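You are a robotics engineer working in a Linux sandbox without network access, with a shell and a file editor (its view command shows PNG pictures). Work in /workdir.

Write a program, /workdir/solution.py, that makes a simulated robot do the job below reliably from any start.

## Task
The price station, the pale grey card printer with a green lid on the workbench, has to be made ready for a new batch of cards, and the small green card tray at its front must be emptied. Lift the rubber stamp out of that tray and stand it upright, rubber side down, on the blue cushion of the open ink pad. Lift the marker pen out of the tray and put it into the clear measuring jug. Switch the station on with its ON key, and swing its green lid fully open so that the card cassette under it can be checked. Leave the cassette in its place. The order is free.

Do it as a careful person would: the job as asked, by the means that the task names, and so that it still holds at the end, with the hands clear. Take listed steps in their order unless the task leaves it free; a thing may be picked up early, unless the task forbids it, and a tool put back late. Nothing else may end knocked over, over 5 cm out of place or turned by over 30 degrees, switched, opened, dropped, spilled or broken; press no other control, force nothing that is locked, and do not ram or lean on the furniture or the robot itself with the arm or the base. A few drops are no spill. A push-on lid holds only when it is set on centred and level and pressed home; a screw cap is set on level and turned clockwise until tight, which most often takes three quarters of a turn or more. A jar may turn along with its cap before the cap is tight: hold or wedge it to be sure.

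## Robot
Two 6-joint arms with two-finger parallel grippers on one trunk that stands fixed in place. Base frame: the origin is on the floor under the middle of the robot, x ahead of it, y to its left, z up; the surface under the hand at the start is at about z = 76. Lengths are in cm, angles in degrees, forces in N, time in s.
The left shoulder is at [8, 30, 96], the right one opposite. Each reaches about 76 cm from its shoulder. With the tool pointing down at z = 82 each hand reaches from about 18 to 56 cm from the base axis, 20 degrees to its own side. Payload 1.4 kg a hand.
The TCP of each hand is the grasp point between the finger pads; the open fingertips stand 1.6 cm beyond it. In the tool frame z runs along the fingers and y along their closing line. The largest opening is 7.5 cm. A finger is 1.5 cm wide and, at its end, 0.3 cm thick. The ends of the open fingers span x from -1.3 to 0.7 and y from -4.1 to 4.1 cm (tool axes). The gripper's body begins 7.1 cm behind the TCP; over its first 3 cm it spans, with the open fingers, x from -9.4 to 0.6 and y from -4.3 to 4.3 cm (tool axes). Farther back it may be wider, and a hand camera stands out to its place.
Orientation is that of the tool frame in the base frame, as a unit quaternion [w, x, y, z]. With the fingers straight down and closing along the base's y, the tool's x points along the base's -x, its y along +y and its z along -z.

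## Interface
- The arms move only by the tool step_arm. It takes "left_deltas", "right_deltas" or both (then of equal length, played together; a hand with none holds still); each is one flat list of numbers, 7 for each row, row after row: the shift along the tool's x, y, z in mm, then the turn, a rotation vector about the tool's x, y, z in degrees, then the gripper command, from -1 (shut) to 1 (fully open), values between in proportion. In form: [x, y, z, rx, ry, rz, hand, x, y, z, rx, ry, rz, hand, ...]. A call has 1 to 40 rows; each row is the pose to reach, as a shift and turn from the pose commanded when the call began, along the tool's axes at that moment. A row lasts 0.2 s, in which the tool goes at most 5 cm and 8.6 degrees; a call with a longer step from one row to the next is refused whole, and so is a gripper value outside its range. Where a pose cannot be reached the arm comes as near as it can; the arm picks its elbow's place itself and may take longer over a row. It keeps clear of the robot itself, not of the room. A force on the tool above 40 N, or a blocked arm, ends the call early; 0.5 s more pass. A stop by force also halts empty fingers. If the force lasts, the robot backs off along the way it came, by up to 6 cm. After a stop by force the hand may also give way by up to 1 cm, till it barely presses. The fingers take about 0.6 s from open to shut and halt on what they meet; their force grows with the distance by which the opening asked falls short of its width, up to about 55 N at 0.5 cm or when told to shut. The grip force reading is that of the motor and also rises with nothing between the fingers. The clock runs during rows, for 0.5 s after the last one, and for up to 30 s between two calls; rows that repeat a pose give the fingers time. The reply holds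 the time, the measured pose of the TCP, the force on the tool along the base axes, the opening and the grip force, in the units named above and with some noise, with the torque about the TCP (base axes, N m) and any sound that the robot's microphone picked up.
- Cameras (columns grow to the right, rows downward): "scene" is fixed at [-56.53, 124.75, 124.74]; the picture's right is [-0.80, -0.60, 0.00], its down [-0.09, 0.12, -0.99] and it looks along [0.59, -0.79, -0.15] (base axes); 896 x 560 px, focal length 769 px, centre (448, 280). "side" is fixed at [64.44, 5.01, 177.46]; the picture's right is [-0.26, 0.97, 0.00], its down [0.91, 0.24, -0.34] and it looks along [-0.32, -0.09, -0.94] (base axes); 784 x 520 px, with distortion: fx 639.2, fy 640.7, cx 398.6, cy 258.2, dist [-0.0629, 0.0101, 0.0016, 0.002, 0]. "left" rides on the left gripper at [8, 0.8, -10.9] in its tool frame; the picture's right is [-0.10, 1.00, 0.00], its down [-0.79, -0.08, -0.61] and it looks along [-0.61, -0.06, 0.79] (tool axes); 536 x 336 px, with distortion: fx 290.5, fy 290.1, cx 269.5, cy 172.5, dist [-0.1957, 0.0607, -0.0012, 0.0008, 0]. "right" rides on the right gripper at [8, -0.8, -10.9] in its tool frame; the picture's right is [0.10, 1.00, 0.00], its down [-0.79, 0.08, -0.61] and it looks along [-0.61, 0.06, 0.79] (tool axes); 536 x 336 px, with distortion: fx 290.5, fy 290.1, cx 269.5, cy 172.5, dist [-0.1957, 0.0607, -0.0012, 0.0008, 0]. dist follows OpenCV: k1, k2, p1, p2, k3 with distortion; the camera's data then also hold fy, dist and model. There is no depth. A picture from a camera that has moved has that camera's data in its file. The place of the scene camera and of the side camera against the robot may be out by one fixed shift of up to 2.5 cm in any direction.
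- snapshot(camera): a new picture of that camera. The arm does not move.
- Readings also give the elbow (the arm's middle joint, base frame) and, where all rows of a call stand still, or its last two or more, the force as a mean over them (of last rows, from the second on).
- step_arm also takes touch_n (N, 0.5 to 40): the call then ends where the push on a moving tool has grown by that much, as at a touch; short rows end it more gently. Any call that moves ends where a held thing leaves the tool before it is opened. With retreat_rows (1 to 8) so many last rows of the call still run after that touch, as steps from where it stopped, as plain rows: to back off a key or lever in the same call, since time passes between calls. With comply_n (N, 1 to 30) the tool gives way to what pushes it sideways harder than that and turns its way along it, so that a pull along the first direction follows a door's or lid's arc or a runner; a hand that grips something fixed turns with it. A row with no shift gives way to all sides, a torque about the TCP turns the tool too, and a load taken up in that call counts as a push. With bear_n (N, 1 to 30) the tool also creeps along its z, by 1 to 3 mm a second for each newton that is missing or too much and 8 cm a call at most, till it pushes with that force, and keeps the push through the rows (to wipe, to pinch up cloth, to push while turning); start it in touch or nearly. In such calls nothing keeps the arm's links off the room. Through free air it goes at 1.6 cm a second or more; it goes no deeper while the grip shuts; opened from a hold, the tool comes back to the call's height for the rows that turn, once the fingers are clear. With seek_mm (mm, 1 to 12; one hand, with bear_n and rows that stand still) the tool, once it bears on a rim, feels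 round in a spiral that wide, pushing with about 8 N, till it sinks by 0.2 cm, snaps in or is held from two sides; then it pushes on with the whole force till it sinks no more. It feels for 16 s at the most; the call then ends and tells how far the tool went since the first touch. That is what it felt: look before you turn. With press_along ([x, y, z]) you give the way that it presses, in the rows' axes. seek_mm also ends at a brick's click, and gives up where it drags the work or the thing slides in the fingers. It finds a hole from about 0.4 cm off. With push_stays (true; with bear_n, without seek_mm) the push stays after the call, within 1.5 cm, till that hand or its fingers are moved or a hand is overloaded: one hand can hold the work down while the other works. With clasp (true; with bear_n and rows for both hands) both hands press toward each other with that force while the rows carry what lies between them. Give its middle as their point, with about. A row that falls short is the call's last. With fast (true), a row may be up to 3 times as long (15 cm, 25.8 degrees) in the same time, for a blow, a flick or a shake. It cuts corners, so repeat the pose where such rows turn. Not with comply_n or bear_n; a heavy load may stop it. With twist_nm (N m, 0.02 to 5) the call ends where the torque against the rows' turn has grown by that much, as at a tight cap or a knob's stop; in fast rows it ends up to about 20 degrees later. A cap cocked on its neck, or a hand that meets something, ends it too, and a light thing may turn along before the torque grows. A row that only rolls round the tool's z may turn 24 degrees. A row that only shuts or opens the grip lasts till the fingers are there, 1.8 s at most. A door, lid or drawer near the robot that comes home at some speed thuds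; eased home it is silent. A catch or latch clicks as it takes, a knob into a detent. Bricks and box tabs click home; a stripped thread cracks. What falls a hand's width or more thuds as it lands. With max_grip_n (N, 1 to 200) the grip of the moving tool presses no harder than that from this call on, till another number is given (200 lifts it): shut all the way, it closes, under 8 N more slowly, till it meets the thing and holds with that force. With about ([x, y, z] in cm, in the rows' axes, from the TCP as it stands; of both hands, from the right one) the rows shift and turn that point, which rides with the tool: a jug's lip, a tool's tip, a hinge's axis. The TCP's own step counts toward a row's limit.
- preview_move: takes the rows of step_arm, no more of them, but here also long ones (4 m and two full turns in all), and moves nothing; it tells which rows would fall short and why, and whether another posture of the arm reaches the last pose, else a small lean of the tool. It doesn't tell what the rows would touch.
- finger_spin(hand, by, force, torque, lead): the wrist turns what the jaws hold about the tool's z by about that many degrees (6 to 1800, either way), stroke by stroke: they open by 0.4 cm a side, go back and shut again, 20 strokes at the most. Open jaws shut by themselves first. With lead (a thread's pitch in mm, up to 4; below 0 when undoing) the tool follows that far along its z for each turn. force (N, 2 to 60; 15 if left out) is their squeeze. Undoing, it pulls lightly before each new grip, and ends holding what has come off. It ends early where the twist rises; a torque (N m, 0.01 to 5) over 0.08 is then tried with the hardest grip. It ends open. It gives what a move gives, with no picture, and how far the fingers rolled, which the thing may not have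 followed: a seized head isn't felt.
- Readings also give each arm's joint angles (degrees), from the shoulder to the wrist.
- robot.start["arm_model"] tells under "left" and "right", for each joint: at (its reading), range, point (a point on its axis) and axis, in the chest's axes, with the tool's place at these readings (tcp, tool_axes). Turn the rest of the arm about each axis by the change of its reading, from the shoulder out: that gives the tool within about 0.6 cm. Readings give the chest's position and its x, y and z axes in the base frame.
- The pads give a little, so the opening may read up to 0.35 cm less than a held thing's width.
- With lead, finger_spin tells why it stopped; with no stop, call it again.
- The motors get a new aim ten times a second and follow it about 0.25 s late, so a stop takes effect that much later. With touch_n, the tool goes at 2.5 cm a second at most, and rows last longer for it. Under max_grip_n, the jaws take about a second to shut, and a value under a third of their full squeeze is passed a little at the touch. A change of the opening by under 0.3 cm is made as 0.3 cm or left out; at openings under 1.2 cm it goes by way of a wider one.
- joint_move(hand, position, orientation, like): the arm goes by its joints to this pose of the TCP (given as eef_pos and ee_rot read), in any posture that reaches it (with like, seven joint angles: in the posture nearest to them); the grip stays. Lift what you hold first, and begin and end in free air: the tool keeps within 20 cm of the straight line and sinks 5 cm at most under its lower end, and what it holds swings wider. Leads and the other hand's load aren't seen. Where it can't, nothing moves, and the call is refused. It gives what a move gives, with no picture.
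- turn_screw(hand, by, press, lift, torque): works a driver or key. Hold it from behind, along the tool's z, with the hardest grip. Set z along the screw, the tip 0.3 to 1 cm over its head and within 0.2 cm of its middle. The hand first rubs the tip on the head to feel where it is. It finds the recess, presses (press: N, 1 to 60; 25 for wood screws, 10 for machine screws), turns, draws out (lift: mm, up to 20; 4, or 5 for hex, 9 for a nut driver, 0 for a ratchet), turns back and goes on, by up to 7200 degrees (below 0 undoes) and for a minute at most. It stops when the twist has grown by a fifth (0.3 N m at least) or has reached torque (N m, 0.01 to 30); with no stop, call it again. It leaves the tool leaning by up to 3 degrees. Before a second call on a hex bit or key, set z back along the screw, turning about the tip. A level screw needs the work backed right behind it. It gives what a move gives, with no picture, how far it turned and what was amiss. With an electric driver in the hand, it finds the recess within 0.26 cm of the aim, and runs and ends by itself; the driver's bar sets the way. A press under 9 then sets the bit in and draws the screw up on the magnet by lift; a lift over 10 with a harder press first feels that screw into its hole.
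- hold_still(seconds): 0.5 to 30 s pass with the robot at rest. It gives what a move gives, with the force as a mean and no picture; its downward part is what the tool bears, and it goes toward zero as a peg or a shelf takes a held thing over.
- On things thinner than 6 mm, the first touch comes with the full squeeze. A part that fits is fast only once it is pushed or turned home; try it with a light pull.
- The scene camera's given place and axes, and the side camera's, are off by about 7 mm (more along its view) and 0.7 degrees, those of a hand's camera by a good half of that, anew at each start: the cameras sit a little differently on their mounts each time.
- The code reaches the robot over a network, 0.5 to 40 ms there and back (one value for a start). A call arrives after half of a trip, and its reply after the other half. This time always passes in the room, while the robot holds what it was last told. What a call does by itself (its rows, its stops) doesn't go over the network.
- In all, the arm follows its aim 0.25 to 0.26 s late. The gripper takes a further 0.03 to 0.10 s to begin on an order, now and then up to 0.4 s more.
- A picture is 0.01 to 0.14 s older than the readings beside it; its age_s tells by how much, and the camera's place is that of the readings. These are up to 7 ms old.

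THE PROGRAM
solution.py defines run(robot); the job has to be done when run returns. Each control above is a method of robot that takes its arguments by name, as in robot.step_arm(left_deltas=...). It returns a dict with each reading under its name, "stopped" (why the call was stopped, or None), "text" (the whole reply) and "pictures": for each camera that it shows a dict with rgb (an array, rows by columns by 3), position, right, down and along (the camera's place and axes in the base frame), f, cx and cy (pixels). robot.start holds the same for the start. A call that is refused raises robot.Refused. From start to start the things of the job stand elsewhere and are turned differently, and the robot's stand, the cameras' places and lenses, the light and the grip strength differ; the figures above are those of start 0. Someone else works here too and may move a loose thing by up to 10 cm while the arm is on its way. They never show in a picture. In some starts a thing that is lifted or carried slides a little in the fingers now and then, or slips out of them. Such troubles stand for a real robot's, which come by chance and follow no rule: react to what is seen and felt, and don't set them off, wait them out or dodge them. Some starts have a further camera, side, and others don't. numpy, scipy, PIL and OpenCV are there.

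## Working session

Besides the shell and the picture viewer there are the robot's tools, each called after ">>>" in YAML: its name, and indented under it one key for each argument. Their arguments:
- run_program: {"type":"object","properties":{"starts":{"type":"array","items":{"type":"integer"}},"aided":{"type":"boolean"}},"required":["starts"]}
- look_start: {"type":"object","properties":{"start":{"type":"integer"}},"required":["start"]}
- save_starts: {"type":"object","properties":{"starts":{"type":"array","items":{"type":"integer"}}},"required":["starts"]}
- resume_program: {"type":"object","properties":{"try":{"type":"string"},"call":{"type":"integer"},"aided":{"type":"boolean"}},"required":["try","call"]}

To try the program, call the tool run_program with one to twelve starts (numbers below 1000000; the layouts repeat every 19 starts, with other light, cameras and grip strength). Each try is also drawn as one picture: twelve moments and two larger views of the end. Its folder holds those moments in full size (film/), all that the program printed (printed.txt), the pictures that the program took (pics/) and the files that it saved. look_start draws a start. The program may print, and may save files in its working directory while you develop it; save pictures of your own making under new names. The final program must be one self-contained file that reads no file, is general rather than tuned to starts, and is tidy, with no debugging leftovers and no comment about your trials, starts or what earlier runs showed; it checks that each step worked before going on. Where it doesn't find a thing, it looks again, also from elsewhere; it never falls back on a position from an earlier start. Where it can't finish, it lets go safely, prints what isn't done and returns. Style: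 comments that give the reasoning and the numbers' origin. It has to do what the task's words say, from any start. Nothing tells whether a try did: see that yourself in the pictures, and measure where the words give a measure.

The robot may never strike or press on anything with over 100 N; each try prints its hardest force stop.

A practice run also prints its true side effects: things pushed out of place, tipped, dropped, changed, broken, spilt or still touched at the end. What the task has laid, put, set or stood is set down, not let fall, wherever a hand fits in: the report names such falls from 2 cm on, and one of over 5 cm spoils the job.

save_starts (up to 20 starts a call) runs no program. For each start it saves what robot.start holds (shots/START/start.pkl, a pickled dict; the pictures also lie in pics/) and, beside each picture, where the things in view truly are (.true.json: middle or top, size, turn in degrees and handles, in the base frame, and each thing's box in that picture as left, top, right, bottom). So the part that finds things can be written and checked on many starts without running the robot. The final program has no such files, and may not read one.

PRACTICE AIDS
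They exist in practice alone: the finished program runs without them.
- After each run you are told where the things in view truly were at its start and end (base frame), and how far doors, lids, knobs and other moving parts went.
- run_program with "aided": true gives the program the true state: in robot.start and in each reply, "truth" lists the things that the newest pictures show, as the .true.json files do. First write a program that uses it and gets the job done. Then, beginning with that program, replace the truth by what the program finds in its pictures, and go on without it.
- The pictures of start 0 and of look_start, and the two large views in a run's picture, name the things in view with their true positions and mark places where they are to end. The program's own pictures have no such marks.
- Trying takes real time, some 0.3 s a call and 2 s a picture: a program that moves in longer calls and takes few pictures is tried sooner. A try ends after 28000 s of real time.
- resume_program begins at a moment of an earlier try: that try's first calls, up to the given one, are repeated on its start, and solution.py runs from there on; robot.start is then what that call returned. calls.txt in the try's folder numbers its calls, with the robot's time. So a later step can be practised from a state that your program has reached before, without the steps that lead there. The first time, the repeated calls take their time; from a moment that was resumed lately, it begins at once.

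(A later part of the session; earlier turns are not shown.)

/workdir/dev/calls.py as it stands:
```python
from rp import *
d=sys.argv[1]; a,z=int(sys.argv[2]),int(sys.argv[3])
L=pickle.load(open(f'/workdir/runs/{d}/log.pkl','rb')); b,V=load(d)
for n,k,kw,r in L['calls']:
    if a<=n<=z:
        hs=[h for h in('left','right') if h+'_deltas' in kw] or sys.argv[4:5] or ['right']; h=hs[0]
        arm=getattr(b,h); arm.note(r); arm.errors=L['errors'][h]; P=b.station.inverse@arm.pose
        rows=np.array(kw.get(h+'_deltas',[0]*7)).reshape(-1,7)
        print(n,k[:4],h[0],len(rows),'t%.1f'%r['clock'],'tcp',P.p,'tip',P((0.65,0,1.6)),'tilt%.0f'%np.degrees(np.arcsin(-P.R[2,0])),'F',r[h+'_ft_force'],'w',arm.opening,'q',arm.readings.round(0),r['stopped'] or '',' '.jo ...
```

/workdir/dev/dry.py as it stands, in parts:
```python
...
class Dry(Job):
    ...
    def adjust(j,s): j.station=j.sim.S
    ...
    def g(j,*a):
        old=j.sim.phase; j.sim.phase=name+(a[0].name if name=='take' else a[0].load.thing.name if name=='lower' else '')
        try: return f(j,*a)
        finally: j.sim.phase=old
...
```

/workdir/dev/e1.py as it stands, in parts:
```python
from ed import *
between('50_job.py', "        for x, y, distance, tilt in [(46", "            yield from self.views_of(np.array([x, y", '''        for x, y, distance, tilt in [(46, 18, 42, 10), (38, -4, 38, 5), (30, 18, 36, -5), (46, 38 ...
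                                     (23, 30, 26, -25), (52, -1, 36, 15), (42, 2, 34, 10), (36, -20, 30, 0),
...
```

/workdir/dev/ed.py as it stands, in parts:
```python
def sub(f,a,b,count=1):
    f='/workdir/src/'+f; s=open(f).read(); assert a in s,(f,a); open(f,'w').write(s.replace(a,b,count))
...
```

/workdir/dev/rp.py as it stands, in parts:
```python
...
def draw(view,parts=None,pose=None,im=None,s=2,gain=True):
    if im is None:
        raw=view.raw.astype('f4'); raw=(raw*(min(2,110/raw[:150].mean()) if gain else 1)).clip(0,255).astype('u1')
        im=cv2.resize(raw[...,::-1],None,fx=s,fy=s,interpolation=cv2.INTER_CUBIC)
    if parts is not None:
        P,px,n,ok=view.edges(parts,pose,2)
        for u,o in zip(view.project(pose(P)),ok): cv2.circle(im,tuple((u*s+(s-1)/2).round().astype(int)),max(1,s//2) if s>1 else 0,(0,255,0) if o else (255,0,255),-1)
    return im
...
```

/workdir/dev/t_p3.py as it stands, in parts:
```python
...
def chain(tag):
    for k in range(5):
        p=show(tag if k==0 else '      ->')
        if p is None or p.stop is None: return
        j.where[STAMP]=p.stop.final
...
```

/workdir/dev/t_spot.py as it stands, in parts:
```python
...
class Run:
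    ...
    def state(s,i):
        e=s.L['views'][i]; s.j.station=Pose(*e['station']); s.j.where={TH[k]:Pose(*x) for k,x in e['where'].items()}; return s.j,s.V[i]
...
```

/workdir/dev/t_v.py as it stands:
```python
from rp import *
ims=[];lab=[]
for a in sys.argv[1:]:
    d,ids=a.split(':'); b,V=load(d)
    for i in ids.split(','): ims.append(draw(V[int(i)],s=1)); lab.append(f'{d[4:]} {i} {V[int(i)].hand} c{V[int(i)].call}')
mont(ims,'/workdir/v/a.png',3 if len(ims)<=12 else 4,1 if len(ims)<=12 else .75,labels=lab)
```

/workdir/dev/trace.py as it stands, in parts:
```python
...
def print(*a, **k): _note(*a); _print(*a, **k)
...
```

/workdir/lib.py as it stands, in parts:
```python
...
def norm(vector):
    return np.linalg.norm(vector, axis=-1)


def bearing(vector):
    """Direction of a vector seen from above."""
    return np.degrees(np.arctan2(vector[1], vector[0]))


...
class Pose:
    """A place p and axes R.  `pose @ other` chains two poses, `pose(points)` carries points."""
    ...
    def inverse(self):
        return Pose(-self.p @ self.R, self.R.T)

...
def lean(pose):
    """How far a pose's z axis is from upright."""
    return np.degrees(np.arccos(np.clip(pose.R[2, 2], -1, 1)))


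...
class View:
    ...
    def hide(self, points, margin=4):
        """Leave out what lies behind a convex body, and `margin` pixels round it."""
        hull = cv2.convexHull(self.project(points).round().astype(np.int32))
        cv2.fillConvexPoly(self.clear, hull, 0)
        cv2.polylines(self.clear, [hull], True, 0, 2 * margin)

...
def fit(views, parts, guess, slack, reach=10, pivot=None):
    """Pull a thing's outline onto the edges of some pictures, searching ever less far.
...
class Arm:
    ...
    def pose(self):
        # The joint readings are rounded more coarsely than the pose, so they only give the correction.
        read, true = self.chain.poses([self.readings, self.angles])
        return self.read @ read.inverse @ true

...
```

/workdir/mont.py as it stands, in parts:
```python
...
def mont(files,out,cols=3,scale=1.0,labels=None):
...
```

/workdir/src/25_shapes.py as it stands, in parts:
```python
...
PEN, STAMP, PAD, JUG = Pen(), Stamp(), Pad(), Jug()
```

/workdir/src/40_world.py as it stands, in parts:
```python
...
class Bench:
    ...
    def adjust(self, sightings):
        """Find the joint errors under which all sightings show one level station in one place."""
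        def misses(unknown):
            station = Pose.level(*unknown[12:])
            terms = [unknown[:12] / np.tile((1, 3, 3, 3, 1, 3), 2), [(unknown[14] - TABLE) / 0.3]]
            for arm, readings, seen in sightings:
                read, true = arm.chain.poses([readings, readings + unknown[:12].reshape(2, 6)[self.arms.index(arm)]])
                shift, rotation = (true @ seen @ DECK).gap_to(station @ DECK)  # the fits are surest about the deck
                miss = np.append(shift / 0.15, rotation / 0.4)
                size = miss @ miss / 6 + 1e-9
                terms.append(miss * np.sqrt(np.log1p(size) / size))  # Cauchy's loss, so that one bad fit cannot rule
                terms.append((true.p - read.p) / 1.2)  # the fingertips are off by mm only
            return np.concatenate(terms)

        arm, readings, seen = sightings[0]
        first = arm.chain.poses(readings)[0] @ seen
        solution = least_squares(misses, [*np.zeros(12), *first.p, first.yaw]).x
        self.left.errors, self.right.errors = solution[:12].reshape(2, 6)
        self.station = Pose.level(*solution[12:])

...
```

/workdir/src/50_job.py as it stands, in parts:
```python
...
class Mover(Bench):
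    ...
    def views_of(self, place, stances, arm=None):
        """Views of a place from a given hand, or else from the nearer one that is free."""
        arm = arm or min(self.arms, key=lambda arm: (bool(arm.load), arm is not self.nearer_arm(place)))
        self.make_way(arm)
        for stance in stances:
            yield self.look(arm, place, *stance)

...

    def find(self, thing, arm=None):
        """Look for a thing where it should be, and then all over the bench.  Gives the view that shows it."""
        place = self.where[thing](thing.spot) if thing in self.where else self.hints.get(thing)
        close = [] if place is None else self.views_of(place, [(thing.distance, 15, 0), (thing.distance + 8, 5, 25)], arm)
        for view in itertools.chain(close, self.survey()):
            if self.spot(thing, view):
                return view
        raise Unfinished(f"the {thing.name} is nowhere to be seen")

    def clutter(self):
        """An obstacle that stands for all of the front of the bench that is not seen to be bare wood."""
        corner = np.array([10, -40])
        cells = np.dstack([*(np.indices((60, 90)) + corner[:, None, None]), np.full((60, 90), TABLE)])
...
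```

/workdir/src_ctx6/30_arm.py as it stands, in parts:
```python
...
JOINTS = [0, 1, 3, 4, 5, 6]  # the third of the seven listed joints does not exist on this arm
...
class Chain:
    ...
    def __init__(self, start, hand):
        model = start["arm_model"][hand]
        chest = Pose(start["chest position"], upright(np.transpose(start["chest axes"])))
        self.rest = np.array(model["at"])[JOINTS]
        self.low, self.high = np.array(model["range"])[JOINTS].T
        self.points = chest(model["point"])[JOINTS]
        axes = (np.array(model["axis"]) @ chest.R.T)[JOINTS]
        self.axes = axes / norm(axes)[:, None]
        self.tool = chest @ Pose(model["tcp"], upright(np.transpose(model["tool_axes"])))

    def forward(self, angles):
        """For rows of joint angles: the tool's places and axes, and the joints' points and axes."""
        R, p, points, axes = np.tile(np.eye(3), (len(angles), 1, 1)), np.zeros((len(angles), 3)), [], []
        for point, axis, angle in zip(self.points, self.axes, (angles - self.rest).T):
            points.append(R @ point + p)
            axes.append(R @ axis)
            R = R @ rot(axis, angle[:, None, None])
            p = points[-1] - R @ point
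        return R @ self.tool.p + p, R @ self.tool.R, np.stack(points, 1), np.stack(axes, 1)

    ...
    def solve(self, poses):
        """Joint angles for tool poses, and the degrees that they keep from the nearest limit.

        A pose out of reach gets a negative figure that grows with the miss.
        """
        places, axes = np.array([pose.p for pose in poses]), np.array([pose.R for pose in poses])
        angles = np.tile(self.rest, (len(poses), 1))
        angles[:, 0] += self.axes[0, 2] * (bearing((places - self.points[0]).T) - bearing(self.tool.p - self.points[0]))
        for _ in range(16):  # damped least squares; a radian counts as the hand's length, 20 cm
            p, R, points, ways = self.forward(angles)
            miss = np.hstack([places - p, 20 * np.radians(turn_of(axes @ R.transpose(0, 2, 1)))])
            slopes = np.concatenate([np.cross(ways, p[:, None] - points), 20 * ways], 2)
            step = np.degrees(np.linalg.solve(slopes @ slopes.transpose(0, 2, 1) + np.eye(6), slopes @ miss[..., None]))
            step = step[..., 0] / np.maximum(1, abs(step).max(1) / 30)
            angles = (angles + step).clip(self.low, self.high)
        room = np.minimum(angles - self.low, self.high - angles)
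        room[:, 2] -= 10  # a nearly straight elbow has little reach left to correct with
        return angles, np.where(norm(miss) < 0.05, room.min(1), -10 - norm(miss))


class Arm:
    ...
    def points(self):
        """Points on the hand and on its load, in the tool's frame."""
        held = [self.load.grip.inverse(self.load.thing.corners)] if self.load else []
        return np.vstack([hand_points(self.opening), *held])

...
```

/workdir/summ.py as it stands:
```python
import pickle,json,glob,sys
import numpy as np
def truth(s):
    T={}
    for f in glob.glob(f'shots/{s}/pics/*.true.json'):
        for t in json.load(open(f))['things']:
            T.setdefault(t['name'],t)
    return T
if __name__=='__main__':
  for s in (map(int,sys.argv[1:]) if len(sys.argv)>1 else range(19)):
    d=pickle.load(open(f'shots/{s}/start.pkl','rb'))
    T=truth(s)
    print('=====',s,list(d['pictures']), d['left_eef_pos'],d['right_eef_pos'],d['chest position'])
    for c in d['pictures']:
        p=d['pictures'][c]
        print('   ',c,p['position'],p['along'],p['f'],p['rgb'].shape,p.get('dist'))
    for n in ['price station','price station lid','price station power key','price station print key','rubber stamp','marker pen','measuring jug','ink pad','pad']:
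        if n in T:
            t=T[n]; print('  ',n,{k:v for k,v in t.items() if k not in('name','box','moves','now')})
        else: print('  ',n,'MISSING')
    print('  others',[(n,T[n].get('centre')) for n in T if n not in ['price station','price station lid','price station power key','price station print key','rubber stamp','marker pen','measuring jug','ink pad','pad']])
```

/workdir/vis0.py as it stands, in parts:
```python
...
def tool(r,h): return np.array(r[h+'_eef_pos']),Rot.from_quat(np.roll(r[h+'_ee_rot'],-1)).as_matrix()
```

```bash
cd /workdir/dev; sed -n '/^122/,/^152 arr/p' ../runs/026_start12/trace.txt | cut -c1-220; python3 calls.py 026_start12 138 149 right | cut -c1-220; python3 t_v.py 026_start12:23,24,25,26,27,34
```

```text
122 spot ink pad v22 True 30.0 -0.9 77.6 141.2 0.3
122 arrived rubber stamp False -23.6 -0.8 0.3
122 plan rubber stamp 0.95 right -0.5 0.0 6.0 None
126 spot rubber stamp v23 True 48.8 -15.4 78.1 -1.0 0.9
130 took rubber stamp 3.05
134 spot ink pad v24 False False
137 spot ink pad v25 True 30.3 -1.6 77.6 140.7 0.4
140 load -0.8 -0.0 6.5 0.6 150.4 -0.4 3.02
149 lowered 30.3 -1.6 77.6 0.0
152 spot rubber stamp v27 True 30.9 -2.4 77.6 136.4 0.5
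152 spot ink pad v27 True 30.1 -1.0 77.7 141.2 0.5
152 arrived rubber stamp True -1.5 0.5 -0.1
138 step r 26 t264.0 tcp [-24.61  11.14  11.29] tip [-24.81  11.33   9.59] tilt31 F [-2.8, -2.0, -0.9] w 3.02 q [ 43.  26.  98.  56.  59. -96.]  
139 hold r 1 t265.0 tcp [-24.61  11.15  11.28] tip [-24.81  11.34   9.58] tilt31 F [-2.3, -2.1, 0.5] w 3.02 q [ 43.  26.  98.  56.  59. -96.]  
141 step r 2 t266.0 tcp [-24.6   10.74  11.28] tip [-24.79  10.9    9.57] tilt31 F [-1.9, -1.1, -0.6] w 3.02 q [ 43.  26.  97.  57.  59. -97.]  
142 step r 4 t267.4 tcp [-24.21  10.73   9.7 ] tip [-24.36  10.89   7.99] tilt29 F [-0.3, -0.9, 1.8] w 3.02 q [ 43.  26. 100.  54.  60. -97.]  
143 step r 2 t268.3 tcp [-24.35  10.51   9.03] tip [-24.52  10.66   7.32] tilt30 F [0.7, 0.3, 0.1] w 3.02 q [ 43.  27. 100.  53.  60. -97.]  
144 step r 2 t269.3 tcp [-24.44  10.51   9.03] tip [-24.61  10.66   7.32] tilt30 F [-2.1, -1.0, 0.7] w 3.02 q [ 43.  27. 100.  53.  60. -97.]  
145 step r 2 t270.2 tcp [-24.42  10.47   9.04] tip [-24.59  10.61   7.33] tilt30 F [-0.2, -0.6, 0.5] w 3.02 q [ 43.  27. 100.  53.  60. -97.]  
146 step r 5 t271.7 tcp [-24.33  10.53   7.93] tip [-24.49  10.68   6.22] tilt30 F [-0.5, 0.3, 0.1] w 3.02 q [ 43.  28. 102.  50.  60. -97.]  
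147 step r 2 t272.9 tcp [-24.39  10.55   7.71] tip [-24.55  10.71   6.  ] tilt30 F [0.2, 1.5, 0.6] w 6.53 q [ 43.  28. 102.  50.  60. -97.]  
148 step r 4 t274.2 tcp [-24.66  10.27   9.42] tip [-24.86  10.39   7.71] tilt30 F [-0.7, -0.4, -3.2] w 6.53 q [ 43.  27. 100.  55.  60. -96.]  
149 step r 5 t275.8 tcp [-24.35  10.49  13.29] tip [-24.52  10.64  11.58] tilt30 F [0.2, 0.8, -2.0] w 6.53 q [ 43.  24.  95.  61.  60. -97.]  
```

View /workdir/v/a.png

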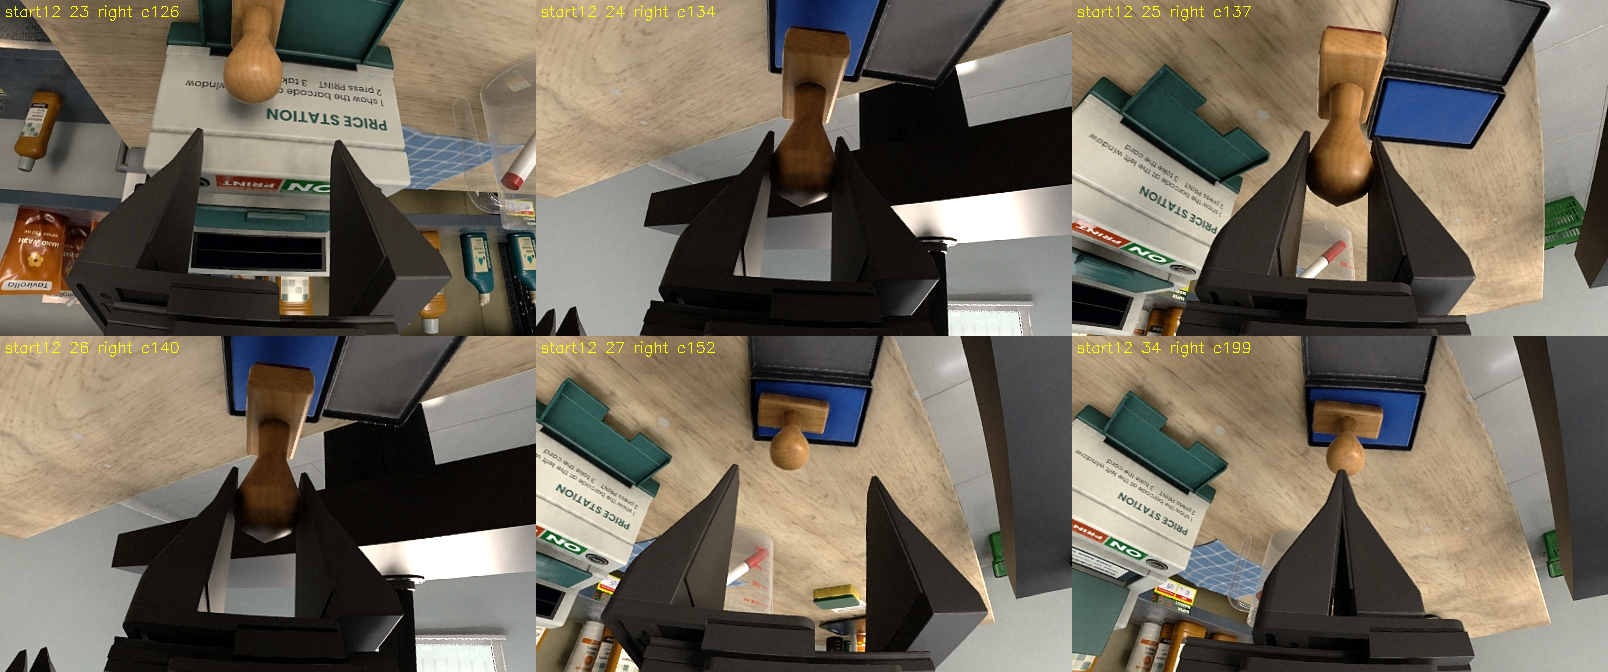

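```bash
cd /workdir/dev; cat > t_over.py <<'EOF'
from t_spot import *
ims=[];lab=[]
for d in sys.argv[1:]:
    R=Run(d); tr=open(f'/workdir/runs/{d}/trace.txt').read().split('\n')
    for i,e in enumerate(R.L['views']):
        ld=e.get('loads',{}).get(e['hand'])
        if not ld or ld[0]!='rubber stamp' or 'ink pad' not in e['where']: continue
        j,v=R.state(i); grip=Pose(*ld[1:]); st=v.tool@grip.inverse; P=j.where[PAD]
        if norm((st.p-P.p)[:2])>2.5: continue
        for part in STAMP.parts: v.hide(st(part.points),margin=8)
        f=fit([v],PAD.parts,P,(1,1,.2,.5,.5,2),24); sh=P.inverse(f.pose.p)
        nxt=[l for l in tr if l and l.split()[0].isdigit() and int(l.split()[0])>e['call'] and 'arrived rubber' in l][:1]
        print(d,i,'tilt %.0f'%(180-lean(v.tool)),'%.2f/%.0f'%(f.share,f.length),'stamp would end at',(-sh).round(1),'| ended',nxt[0].split()[-3:] if nxt else '')
        im=draw(v,PAD.parts,f.pose,s=2); im[cv2.resize(v.clear,None,fx=2,fy=2,interpolation=0)==0]//=2
        ims.append(im[:300,270:800]); lab.append(f'{d[4:]} {i}')
mont(ims[1::2][:12],'/workdir/v/a.png',3,1,labels=lab[1::2][:12])
EOF
python3 t_over.py 026_start5 026_start12 026_start16 026_start17 026_start18 026_start8 025_start12 025_start13 025_start14 025_start15
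```

```text
026_start5 36 tilt 21 1.00/13 stamp would end at [-0.5  1.2 -0.1] | ended ['1.4', '0.2', '-1.1']
026_start5 38 tilt 21 1.00/14 stamp would end at [-0.6  0.2  0. ] | ended ['1.4', '0.2', '-1.1']
026_start12 24 tilt 31 1.00/10 stamp would end at [ 0.1 -0.   0.3] | ended ['-1.5', '0.5', '-0.1']
026_start12 26 tilt 31 1.00/14 stamp would end at [-0.6  0.2  0.3] | ended ['-1.5', '0.5', '-0.1']
026_start16 25 tilt 45 0.77/6 stamp would end at [-0.7 -0.2 -0. ] | ended ['0.7', '-0.2', '0.4']
026_start16 27 tilt 43 1.00/10 stamp would end at [-0.4 -0.   0. ] | ended ['0.7', '-0.2', '0.4']
026_start17 33 tilt 21 0.80/10 stamp would end at [-1.2  0.7 -0.1] | ended ['0.4', '0.1', '-0.1']
026_start17 35 tilt 18 1.00/22 stamp would end at [ 0.2 -0.1 -0.1] | ended ['0.4', '0.1', '-0.1']
026_start18 30 tilt 21 0.77/13 stamp would end at [-0.3 -0.3 -0.3] | ended ['0.3', '0.2', '-0.3']
026_start18 32 tilt 21 0.79/14 stamp would end at [ 0.3 -0.1 -0. ] | ended ['0.3', '0.2', '-0.3']
026_start8 27 tilt 33 1.00/10 stamp would end at [-0.2 -0.3 -0.3] | ended ['0.4', '-0.6', '-0.4']
026_start8 29 tilt 30 1.00/19 stamp would end at [-0.4 -0.4 -0.1] | ended ['0.4', '-0.6', '-0.4']
025_start12 27 tilt 43 1.00/6 stamp would end at [0.4 0.  0.2] | ended ['-0.7', '-0.1', '-0.2']
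025_start12 29 tilt 43 1.00/8 stamp would end at [-0.4  0.2  0.2] | ended ['-0.7', '-0.1', '-0.2']
025_start13 34 tilt 20 1.00/13 stamp would end at [-0.1  0.   0.1] | ended ['-0.0', '0.3', '0.1']
025_start13 36 tilt 20 1.00/14 stamp would end at [-0.2  0.3  0.1] | ended ['-0.0', '0.3', '0.1']
025_start14 36 tilt 19 1.00/15 stamp would end at [-0.   0.1 -0. ] | ended ['-0.5', '-0.4', '-0.4']
025_start14 37 tilt 19 1.00/15 stamp would end at [ 0. -0.  0.] | ended ['-0.5', '-0.4', '-0.4']
025_start15 24 tilt 33 1.00/8 stamp would end at [-0.1  1.1 -0.4] | ended ['0.3', '-0.4', '-0.2']
025_start15 26 tilt 31 1.00/17 stamp would end at [-0.1 -0.2  0. ] | ended ['0.3', '-0.4', '-0.2']
```

View /workdir/v/a.png

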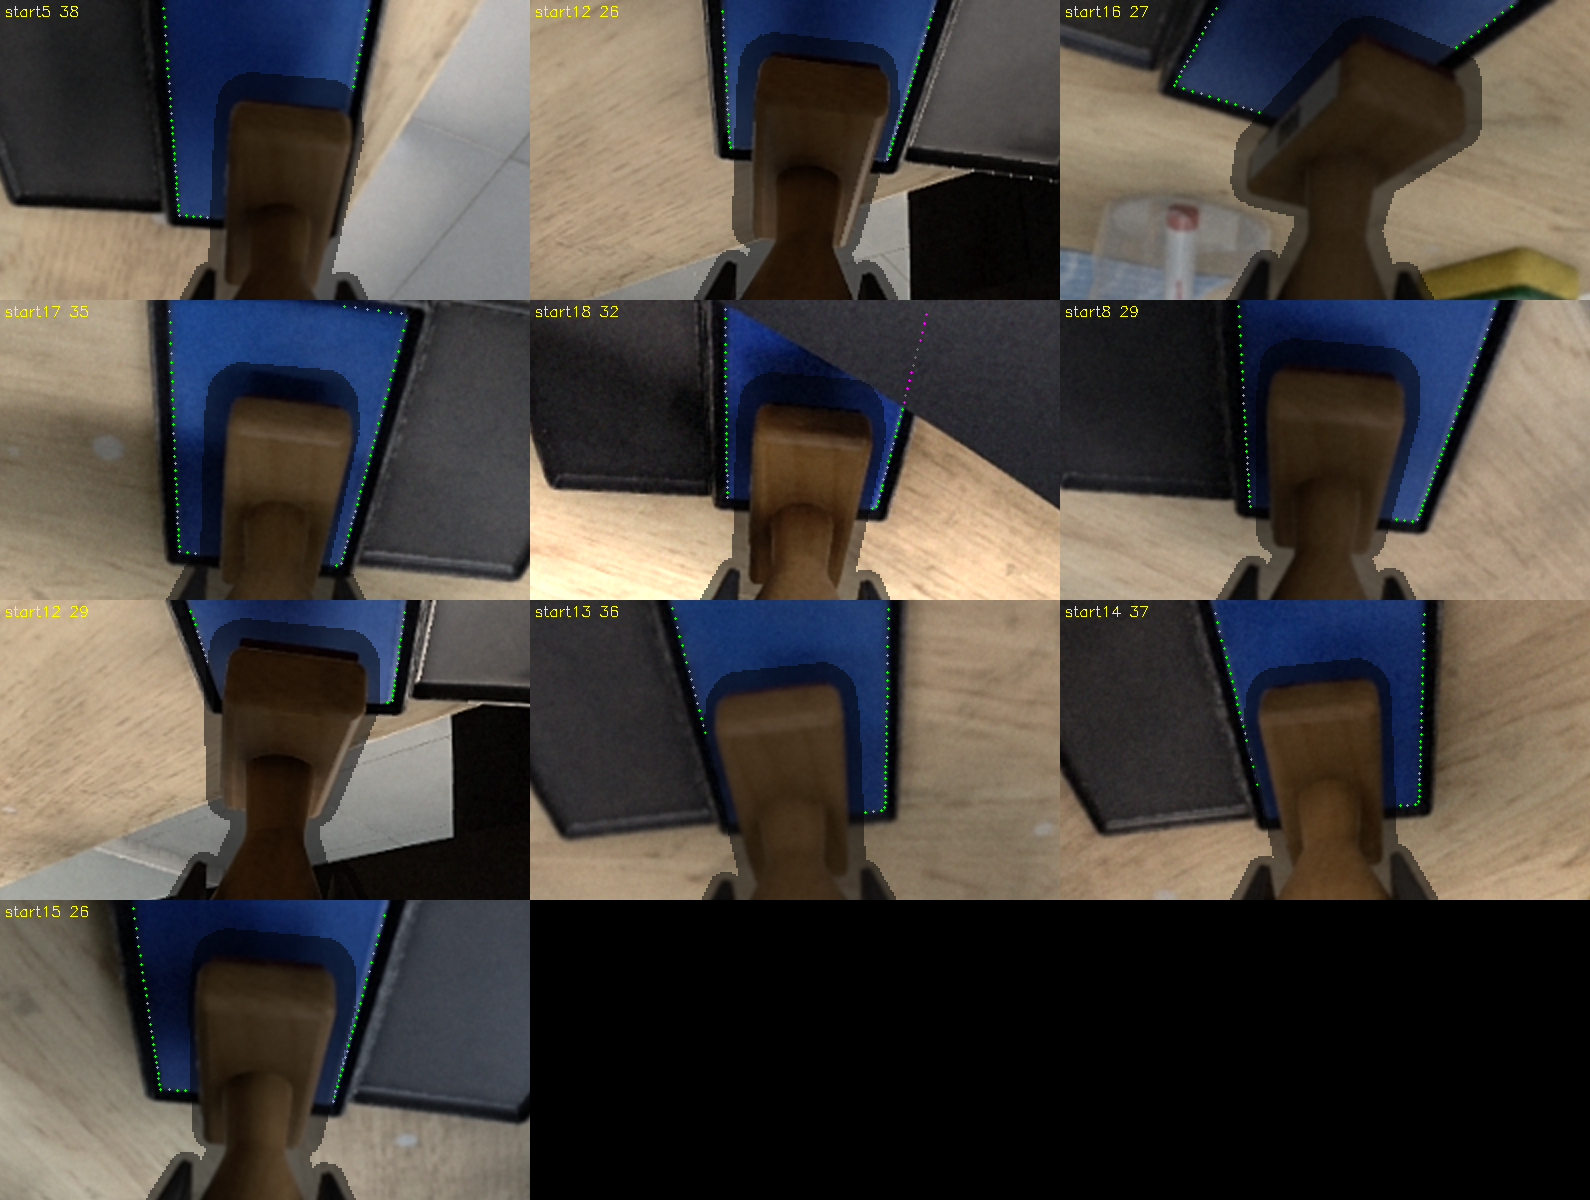

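```bash
cd /workdir/dev; cat > /tmp/e2.py <<'EOF'
import sys; sys.path.insert(0,'/workdir/dev')
from ed import *
sub('30_arm.py','''        self.low, self.high = np.array(model["range"])[JOINTS].T
''','''        self.limits = np.array(model["range"])[JOINTS].T
        self.low, self.high = self.limits
''')
sub('30_arm.py','''    def forward(self, angles):
''','''    def allow_for(self, errors):
        """The limits hold for the readings too, and these differ from the true angles by the errors."""
        self.low, self.high = self.limits + (errors.clip(min=0), errors.clip(max=0))

    def forward(self, angles):
''')
sub('30_arm.py','''            angles = (angles + step).clip(self.low, self.high)
''','''            angles = (angles + step).clip(self.low + 2, self.high - 2)  # a soft joint's aim leads it by 2 degrees
''')
sub('40_world.py','''        self.left.errors, self.right.errors = solution[:12].reshape(2, 6)
''','''        for arm, errors in zip(self.arms, solution[:12].reshape(2, 6)):
            arm.errors = errors
            arm.chain.allow_for(errors)
''')
sub('50_job.py','''    def find(self, thing, arm=None):
        """Look for a thing where it should be, and then all over the bench.  Gives the view that shows it."""
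        place = self.where[thing](thing.spot) if thing in self.where else self.hints.get(thing)
        close = [] if place is None else self.views_of(place, [(thing.distance, 15, 0), (thing.distance + 8, 5, 25)], arm)
''','''    def find(self, thing, arm=None):
        """Look for a thing where it should be, and then all over the bench.  Gives the view that shows it.

        If an arm is given, it looks first with its hand turned as it is now: its errors then stay the same.
        """
        place = self.where[thing](thing.spot) if thing in self.where else self.hints.get(thing)
        stances = [(thing.distance, 15, 0), (thing.distance + 8, 5, 25)]
        if arm:
            swing = bearing(-arm.pose.R[:, 0]) - bearing(place - arm.chain.points[0])
            stances.insert(0, (thing.distance, 180 - lean(arm.pose), swing))
        close = [] if place is None else self.views_of(place, stances, arm)
''')
EOF
python3 /tmp/e2.py; cd ..; ./build.sh dev/log.py dev/trace.py; cat dev/dry.py; cat dev/trace.py
```

```text
# kinematic dry run of the whole job with true poses; monitors clearances
from rp import *
from summ import truth
import os; os.chdir('/workdir')
class Sim:
    class Refused(Exception): pass
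    def __init__(s,n,seed):
        s.start=pickle.load(open(f'/workdir/shots/{n}/start.pkl','rb')); s.state=dict(s.start,stopped=None,text=''); s.ch={h:Chain(s.start,h) for h in('left','right')}; s.calls=0
        T=truth(n); b=Fake(); s.S=b.station=Pose(np.r_[np.array(T['price station lid']['centre'][:2])-[6.8,0],76])
        s.true={t:truth_pose(b,T,k) for k,t in dict(pen=PEN,stamp=STAMP,pad=PAD,jug=JUG).items()}
        c=T['ink pad']; s.case=s.true[PAD].inverse@Pose.level(*c['centre'],c['yaw']); s.low={}; s.phase=''; s.held={}; s.short=0
        if seed:
            g=np.random.default_rng(seed*100+n)
            for t in (JUG,PAD):
                for _ in range(200):
                    d=np.r_[g.uniform(-8,8,2),0]; old=s.true[t]; s.true[t]=new=old.moved(d,(0,0,g.uniform(-180,180)))
                    jug,case=s.true[JUG],s.true[PAD]@s.case; cp=case(np.array(list(itertools.product((-5.6,0,5.6),(-7.2,0,7.2),(0,)))))
                    jp=jug(np.vstack([lathe((1,6.3)),[(10,0,1)]])); st=block(s.S,-10,18,-9.5,9.5,-9,30)
                    if norm(d)<10 and st(jp).min()>0.5 and st(cp).min()>0.5 and norm((cp[:,None]-jp)[...,:2]).min()>3 and cp[:,0].min()>s.S.p[0]-38 and jug.p[0]<66: break
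                    s.true[t]=old
    def watch(s,h,P,q):
        w=s.state[h+'_gripper_width']; pts=hand_points(w)
        if h in s.held: t,g=s.held[h]; s.true[t]=P@g.inverse; pts=np.vstack([pts,g.inverse(t.corners)]) if 'lower' not in s.phase and 'take' not in s.phase else pts
        c=s.ch[h].cloud([P],pts)[0]; fore=s.ch[h].skeletons(q)[0][:5]; J=s.true[JUG]; S=s.S
        obs=dict(jug=tube(J.p,5.2,6.3,90.5),handle=block(J,5.5,10,-1,1,2,13.5),case=block(s.true[PAD]@s.case,-5.6,5.6,-7.2,7.2,-2,.8))
        if s.phase not in('raise_lid','press_key'): obs.update(body=block(S,-2.4,18,-9.2,9.2,0,12.8),disp=block(S,12,18,-9.2,9.2,0,18.6))
        for t in (PEN,STAMP):
            if t.name not in s.phase and not(h in s.held and s.held[h][0] is t): obs.update({t.name[-3:]+str(i):o for i,o in enumerate(t.obstacles(s.true[t]))})
        for k,o in obs.items():
            d=min(o(c).min(),o(fore).min()-3)
            if d<s.low.get(k,(2,))[0] and not(k=="body" and h in s.held and d>0): s.low[k]=(d,s.phase[:7]+h[0]+'@%.0f,%.0f,%.0f#%d'%(*S.inverse(P.p),o(c).argmin() if o(c).min()<=d else -1))
    def step_arm(s,**kw):
        s.calls+=1; h='left' if 'left_deltas' in kw else 'right'
        rows=np.array(kw[h+'_deltas']).reshape(-1,7); assert len(rows)<=40
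        d=np.diff(np.vstack([np.zeros(7),rows]),axis=0); assert norm(d[:,:3]).max()<50,d
        Rs=[np.eye(3)]+[turn(r) for r in rows[:,3:6]]; assert max(norm(turn_of(a.T@b)) for a,b in zip(Rs,Rs[1:]))<8.6
        p0=Pose(s.state[h+'_eef_pos'],Rotation.from_quat(np.roll(s.state[h+'_ee_rot'],-1)).as_matrix()); Ps=[p0@Pose(r[:3]/10,turn(r[3:6])) for r in rows]
        Q,m=s.ch[h].solve(Ps); s.short+=(m<-10.5).any()
        for P,q in zip(Ps,Q): s.watch(h,P,q)
        p=s.ch[h].poses(Q[-1])[0]; w=(rows[-1,6]+1)*3.75
        if w<1 and h not in s.held and 'take' in s.phase: t=PEN if 'pen' in s.phase else STAMP; s.held[h]=(t,s.true[t].inverse@p)
        if w>4: s.held.pop(h,None)
        if h in s.held: w=s.held[h][0].width
        s.state=dict(s.state); s.state.update({h+'_eef_pos':p.p,h+'_ee_rot':np.roll(Rotation.from_matrix(p.R).as_quat(),1),h+'_joint angles':np.insert(Q[-1],2,0),h+'_gripper_width':w})
        return s.state
    def hold_still(s,seconds): return s.state
    def snapshot(s,camera):
        P=Pose(s.state[camera+'_eef_pos'],Rotation.from_quat(np.roll(s.state[camera+'_ee_rot'],-1)).as_matrix()); P0=Pose(s.start[camera+'_eef_pos'],Rotation.from_quat(np.roll(s.start[camera+'_ee_rot'],-1)).as_matrix()); M=P@P0.inverse
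        p=s.start['pictures'][camera]; return dict(pictures={camera:{**p,'position':M(p['position']),**{k:M.R@p[k] for k in('right','down','along')}}})
class Dry(Job):
    def sight_station(j,arm,view): return j.sim.S
    def adjust(j,s): j.station=j.sim.S
    def note_station(j,v): pass
    def check_load(j,a): pass
    def spot(j,t,v):
        ok=v.shows(j.sim.true[t](t.points)).mean()>(.3 if t is PEN else .5) and norm(j.sim.true[t].p-v.camera.p)<2*t.distance
        if ok: j.where[t]=t.plain(j.sim.true[t]) if t is not JUG else Pose(j.sim.true[t].p)
        j.looks+=1; return ok
    def switched_on(j): j.over_key(); return j.presses>0
    def lid_is_open(j): next(j.views_of(j.station((5,0,15)),[(30,25,0)])); return j.lid_angle>0
    def clutter(j):
        K=j.station.p; list(itertools.islice(j.survey(),1,3))
        ob=[block(j.sim.true[PAD]@j.sim.case,-5.5,5.5,-7.2,7.2,-9,99),block(Pose(K),-99,-34,-99,99,-9,99),block(Pose(K),-99,99,-99,-16,-9,99),block(Pose(K),-9,3,50,60,-9,99)]
        return lambda P:np.hypot(np.min([o(P) for o in ob],0).clip(0),(P[...,2]-TABLE-3).clip(0))
    def plan(j,t,g):
        p=Job.plan(j,t,g); j.log.append(f'{t.name[-3:]}{p.arm.hand[0]}{p.worth:.2f}'+(f'>{p.stop.final.p[0]:.0f},{p.stop.final.p[1]:.0f}' if p.stop else '')); return p
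    def lower(j,arm,goal):
        if goal.cost>.12: j.log.append(f'c{goal.cost:.2f}')
        Job.lower(j,arm,goal)
def phased(name):
    f=getattr(Dry,name)
    def g(j,*a):
        old=j.sim.phase; j.sim.phase=name+(a[0].name if name=='take' else a[0].load.thing.name if name=='lower' else '')
        try: return f(j,*a)
        finally: j.sim.phase=old
    setattr(Dry,name,g)
for n in('take','lower','raise_lid','press_key'): phased(n)
_t=Dry.travel
def trav(j,arm,goal):
    old=j.sim.phase; j.sim.phase='go' if old not in('raise_lid',) else 'golid'
    try: _t(j,arm,goal)
    finally: j.sim.phase=old
Dry.travel=trav
Arm.calibrate_camera=lambda a,p:None
def one(a):
    n,seed=a; t=time.process_time(); r=Sim(n,seed); j=Dry(r); j.sim=r; j.log=[]; j.looks=0
    lib.print=lambda *a: j.log.append(a[0][15:])
    J,P=r.true[JUG].p,r.true[PAD].p; und=j.work(); j.leave()
    return f"{n}/{seed} J{J[0]:.0f},{J[1]:.0f} P{P[0]:.0f},{P[1]:.0f} {' '.join(j.log[:8])} L{j.looks} {'SHORT%d'%r.short if r.short else ''} {und or ''} | "+' '.join(f'{k} {d:.1f} {ph}' for k,(d,ph) in r.low.items() if d<(0.3 if k=='case' else 1.1))+f' {time.process_time()-t:.0f}s'
if __name__=='__main__':
    from multiprocessing import Pool
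    jobs=[(n,int(s)) for s in sys.argv[1].split(',') for n in (map(int,sys.argv[2:]) if sys.argv[2:] else range(19))]
    with Pool(2) as p:
        for l in p.imap(one,jobs): print(l,flush=True)

# ---- development tracing
def _wrap(cls, name, after):
    f = getattr(cls, name)
    def g(s, *a, **k):
        r = f(s, *a, **k); after(s, r, *a, **k); return r
    setattr(cls, name, g)
def _n(s): return s.left.robot.n
def _f(a): return ' '.join('%.1f' % x for x in a)
VERB = []
def _note(*a): VERB.append(' '.join(map(str, a)))
_wrap(Mover, 'spot', lambda s, r, t, v: _note(_n(s), 'spot', t.name, 'v%d' % getattr(v, 'index', -1), r, r and _f([*s.where[t].p, s.where[t].yaw, lean(s.where[t])])))
_wrap(Mover, 'plan', lambda s, r, t, g: _note(_n(s), 'plan', t.name, '%.2f' % r.worth, r.arm.hand, _f(r.grip.p), r.stop and _f([*r.stop.final.p, r.stop.final.yaw])))
_wrap(Mover, 'take', lambda s, r, t, arm, g: _note(_n(s), 'took', t.name, arm.opening))
_wrap(Mover, 'check_load', lambda s, r, arm: _note(_n(s), 'load', _f(arm.load.grip.p), _f(turn_of(arm.load.grip.R)), arm.opening))
_wrap(Mover, 'lower', lambda s, r, arm, g: _note(_n(s), 'lowered', _f(g.final.p), g.cost))
_wrap(Mover, 'arrived', lambda s, r, t, g: _note(_n(s), 'arrived', t.name, r, _f((s.where[g].inverse @ s.where[t]).p)))
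_wrap(Job, 'note_station', lambda s, r, v: _note(_n(s), 'station v%d' % v.index, _f([*s.station.p, s.station.yaw])))
_wrap(Job, 'switched_on', lambda s, r: _note(_n(s), 'on', r, s.presses))
_wrap(Job, 'lid_is_open', lambda s, r: _note(_n(s), 'lid', r))
_wrap(Job, 'raise_lid', lambda s, r: _note(_n(s), 'raised'))
_wrap(Bench, 'calibrate', lambda s, r: _note(_n(s), 'calibrated', _f([*s.station.p, s.station.yaw]), _f(s.left.errors), '|', _f(s.right.errors)))
_print = print
def print(*a, **k): _note(*a); _print(*a, **k)
_run = run
def _body(robot):
    try: _run(robot)
    finally: open('trace.txt', 'w').write('\n'.join(VERB) + '\n'); _print('presses', BENCH[0].presses)
run = _logged(_body)
```

```bash
cd /workdir/dev; python3 - <<'EOF'
s=open('dry.py').read()
s=s.replace("    def adjust(j,s): j.station=j.sim.S\n","    def adjust(j,s):\n        j.station=j.sim.S; g=np.random.default_rng(int(j.sim.true[JUG].p[0]*1000))\n        for a in j.arms: a.chain.allow_for(g.normal(0,1,6)*(1,2,2,3,1.5,3))\n")
open('dry.py','w').write(s)
EOF
export OMP_NUM_THREADS=1; nohup python3 dry.py 0,1 > /tmp/dry1.txt 2>&1 &
```

```text
(no output)
```

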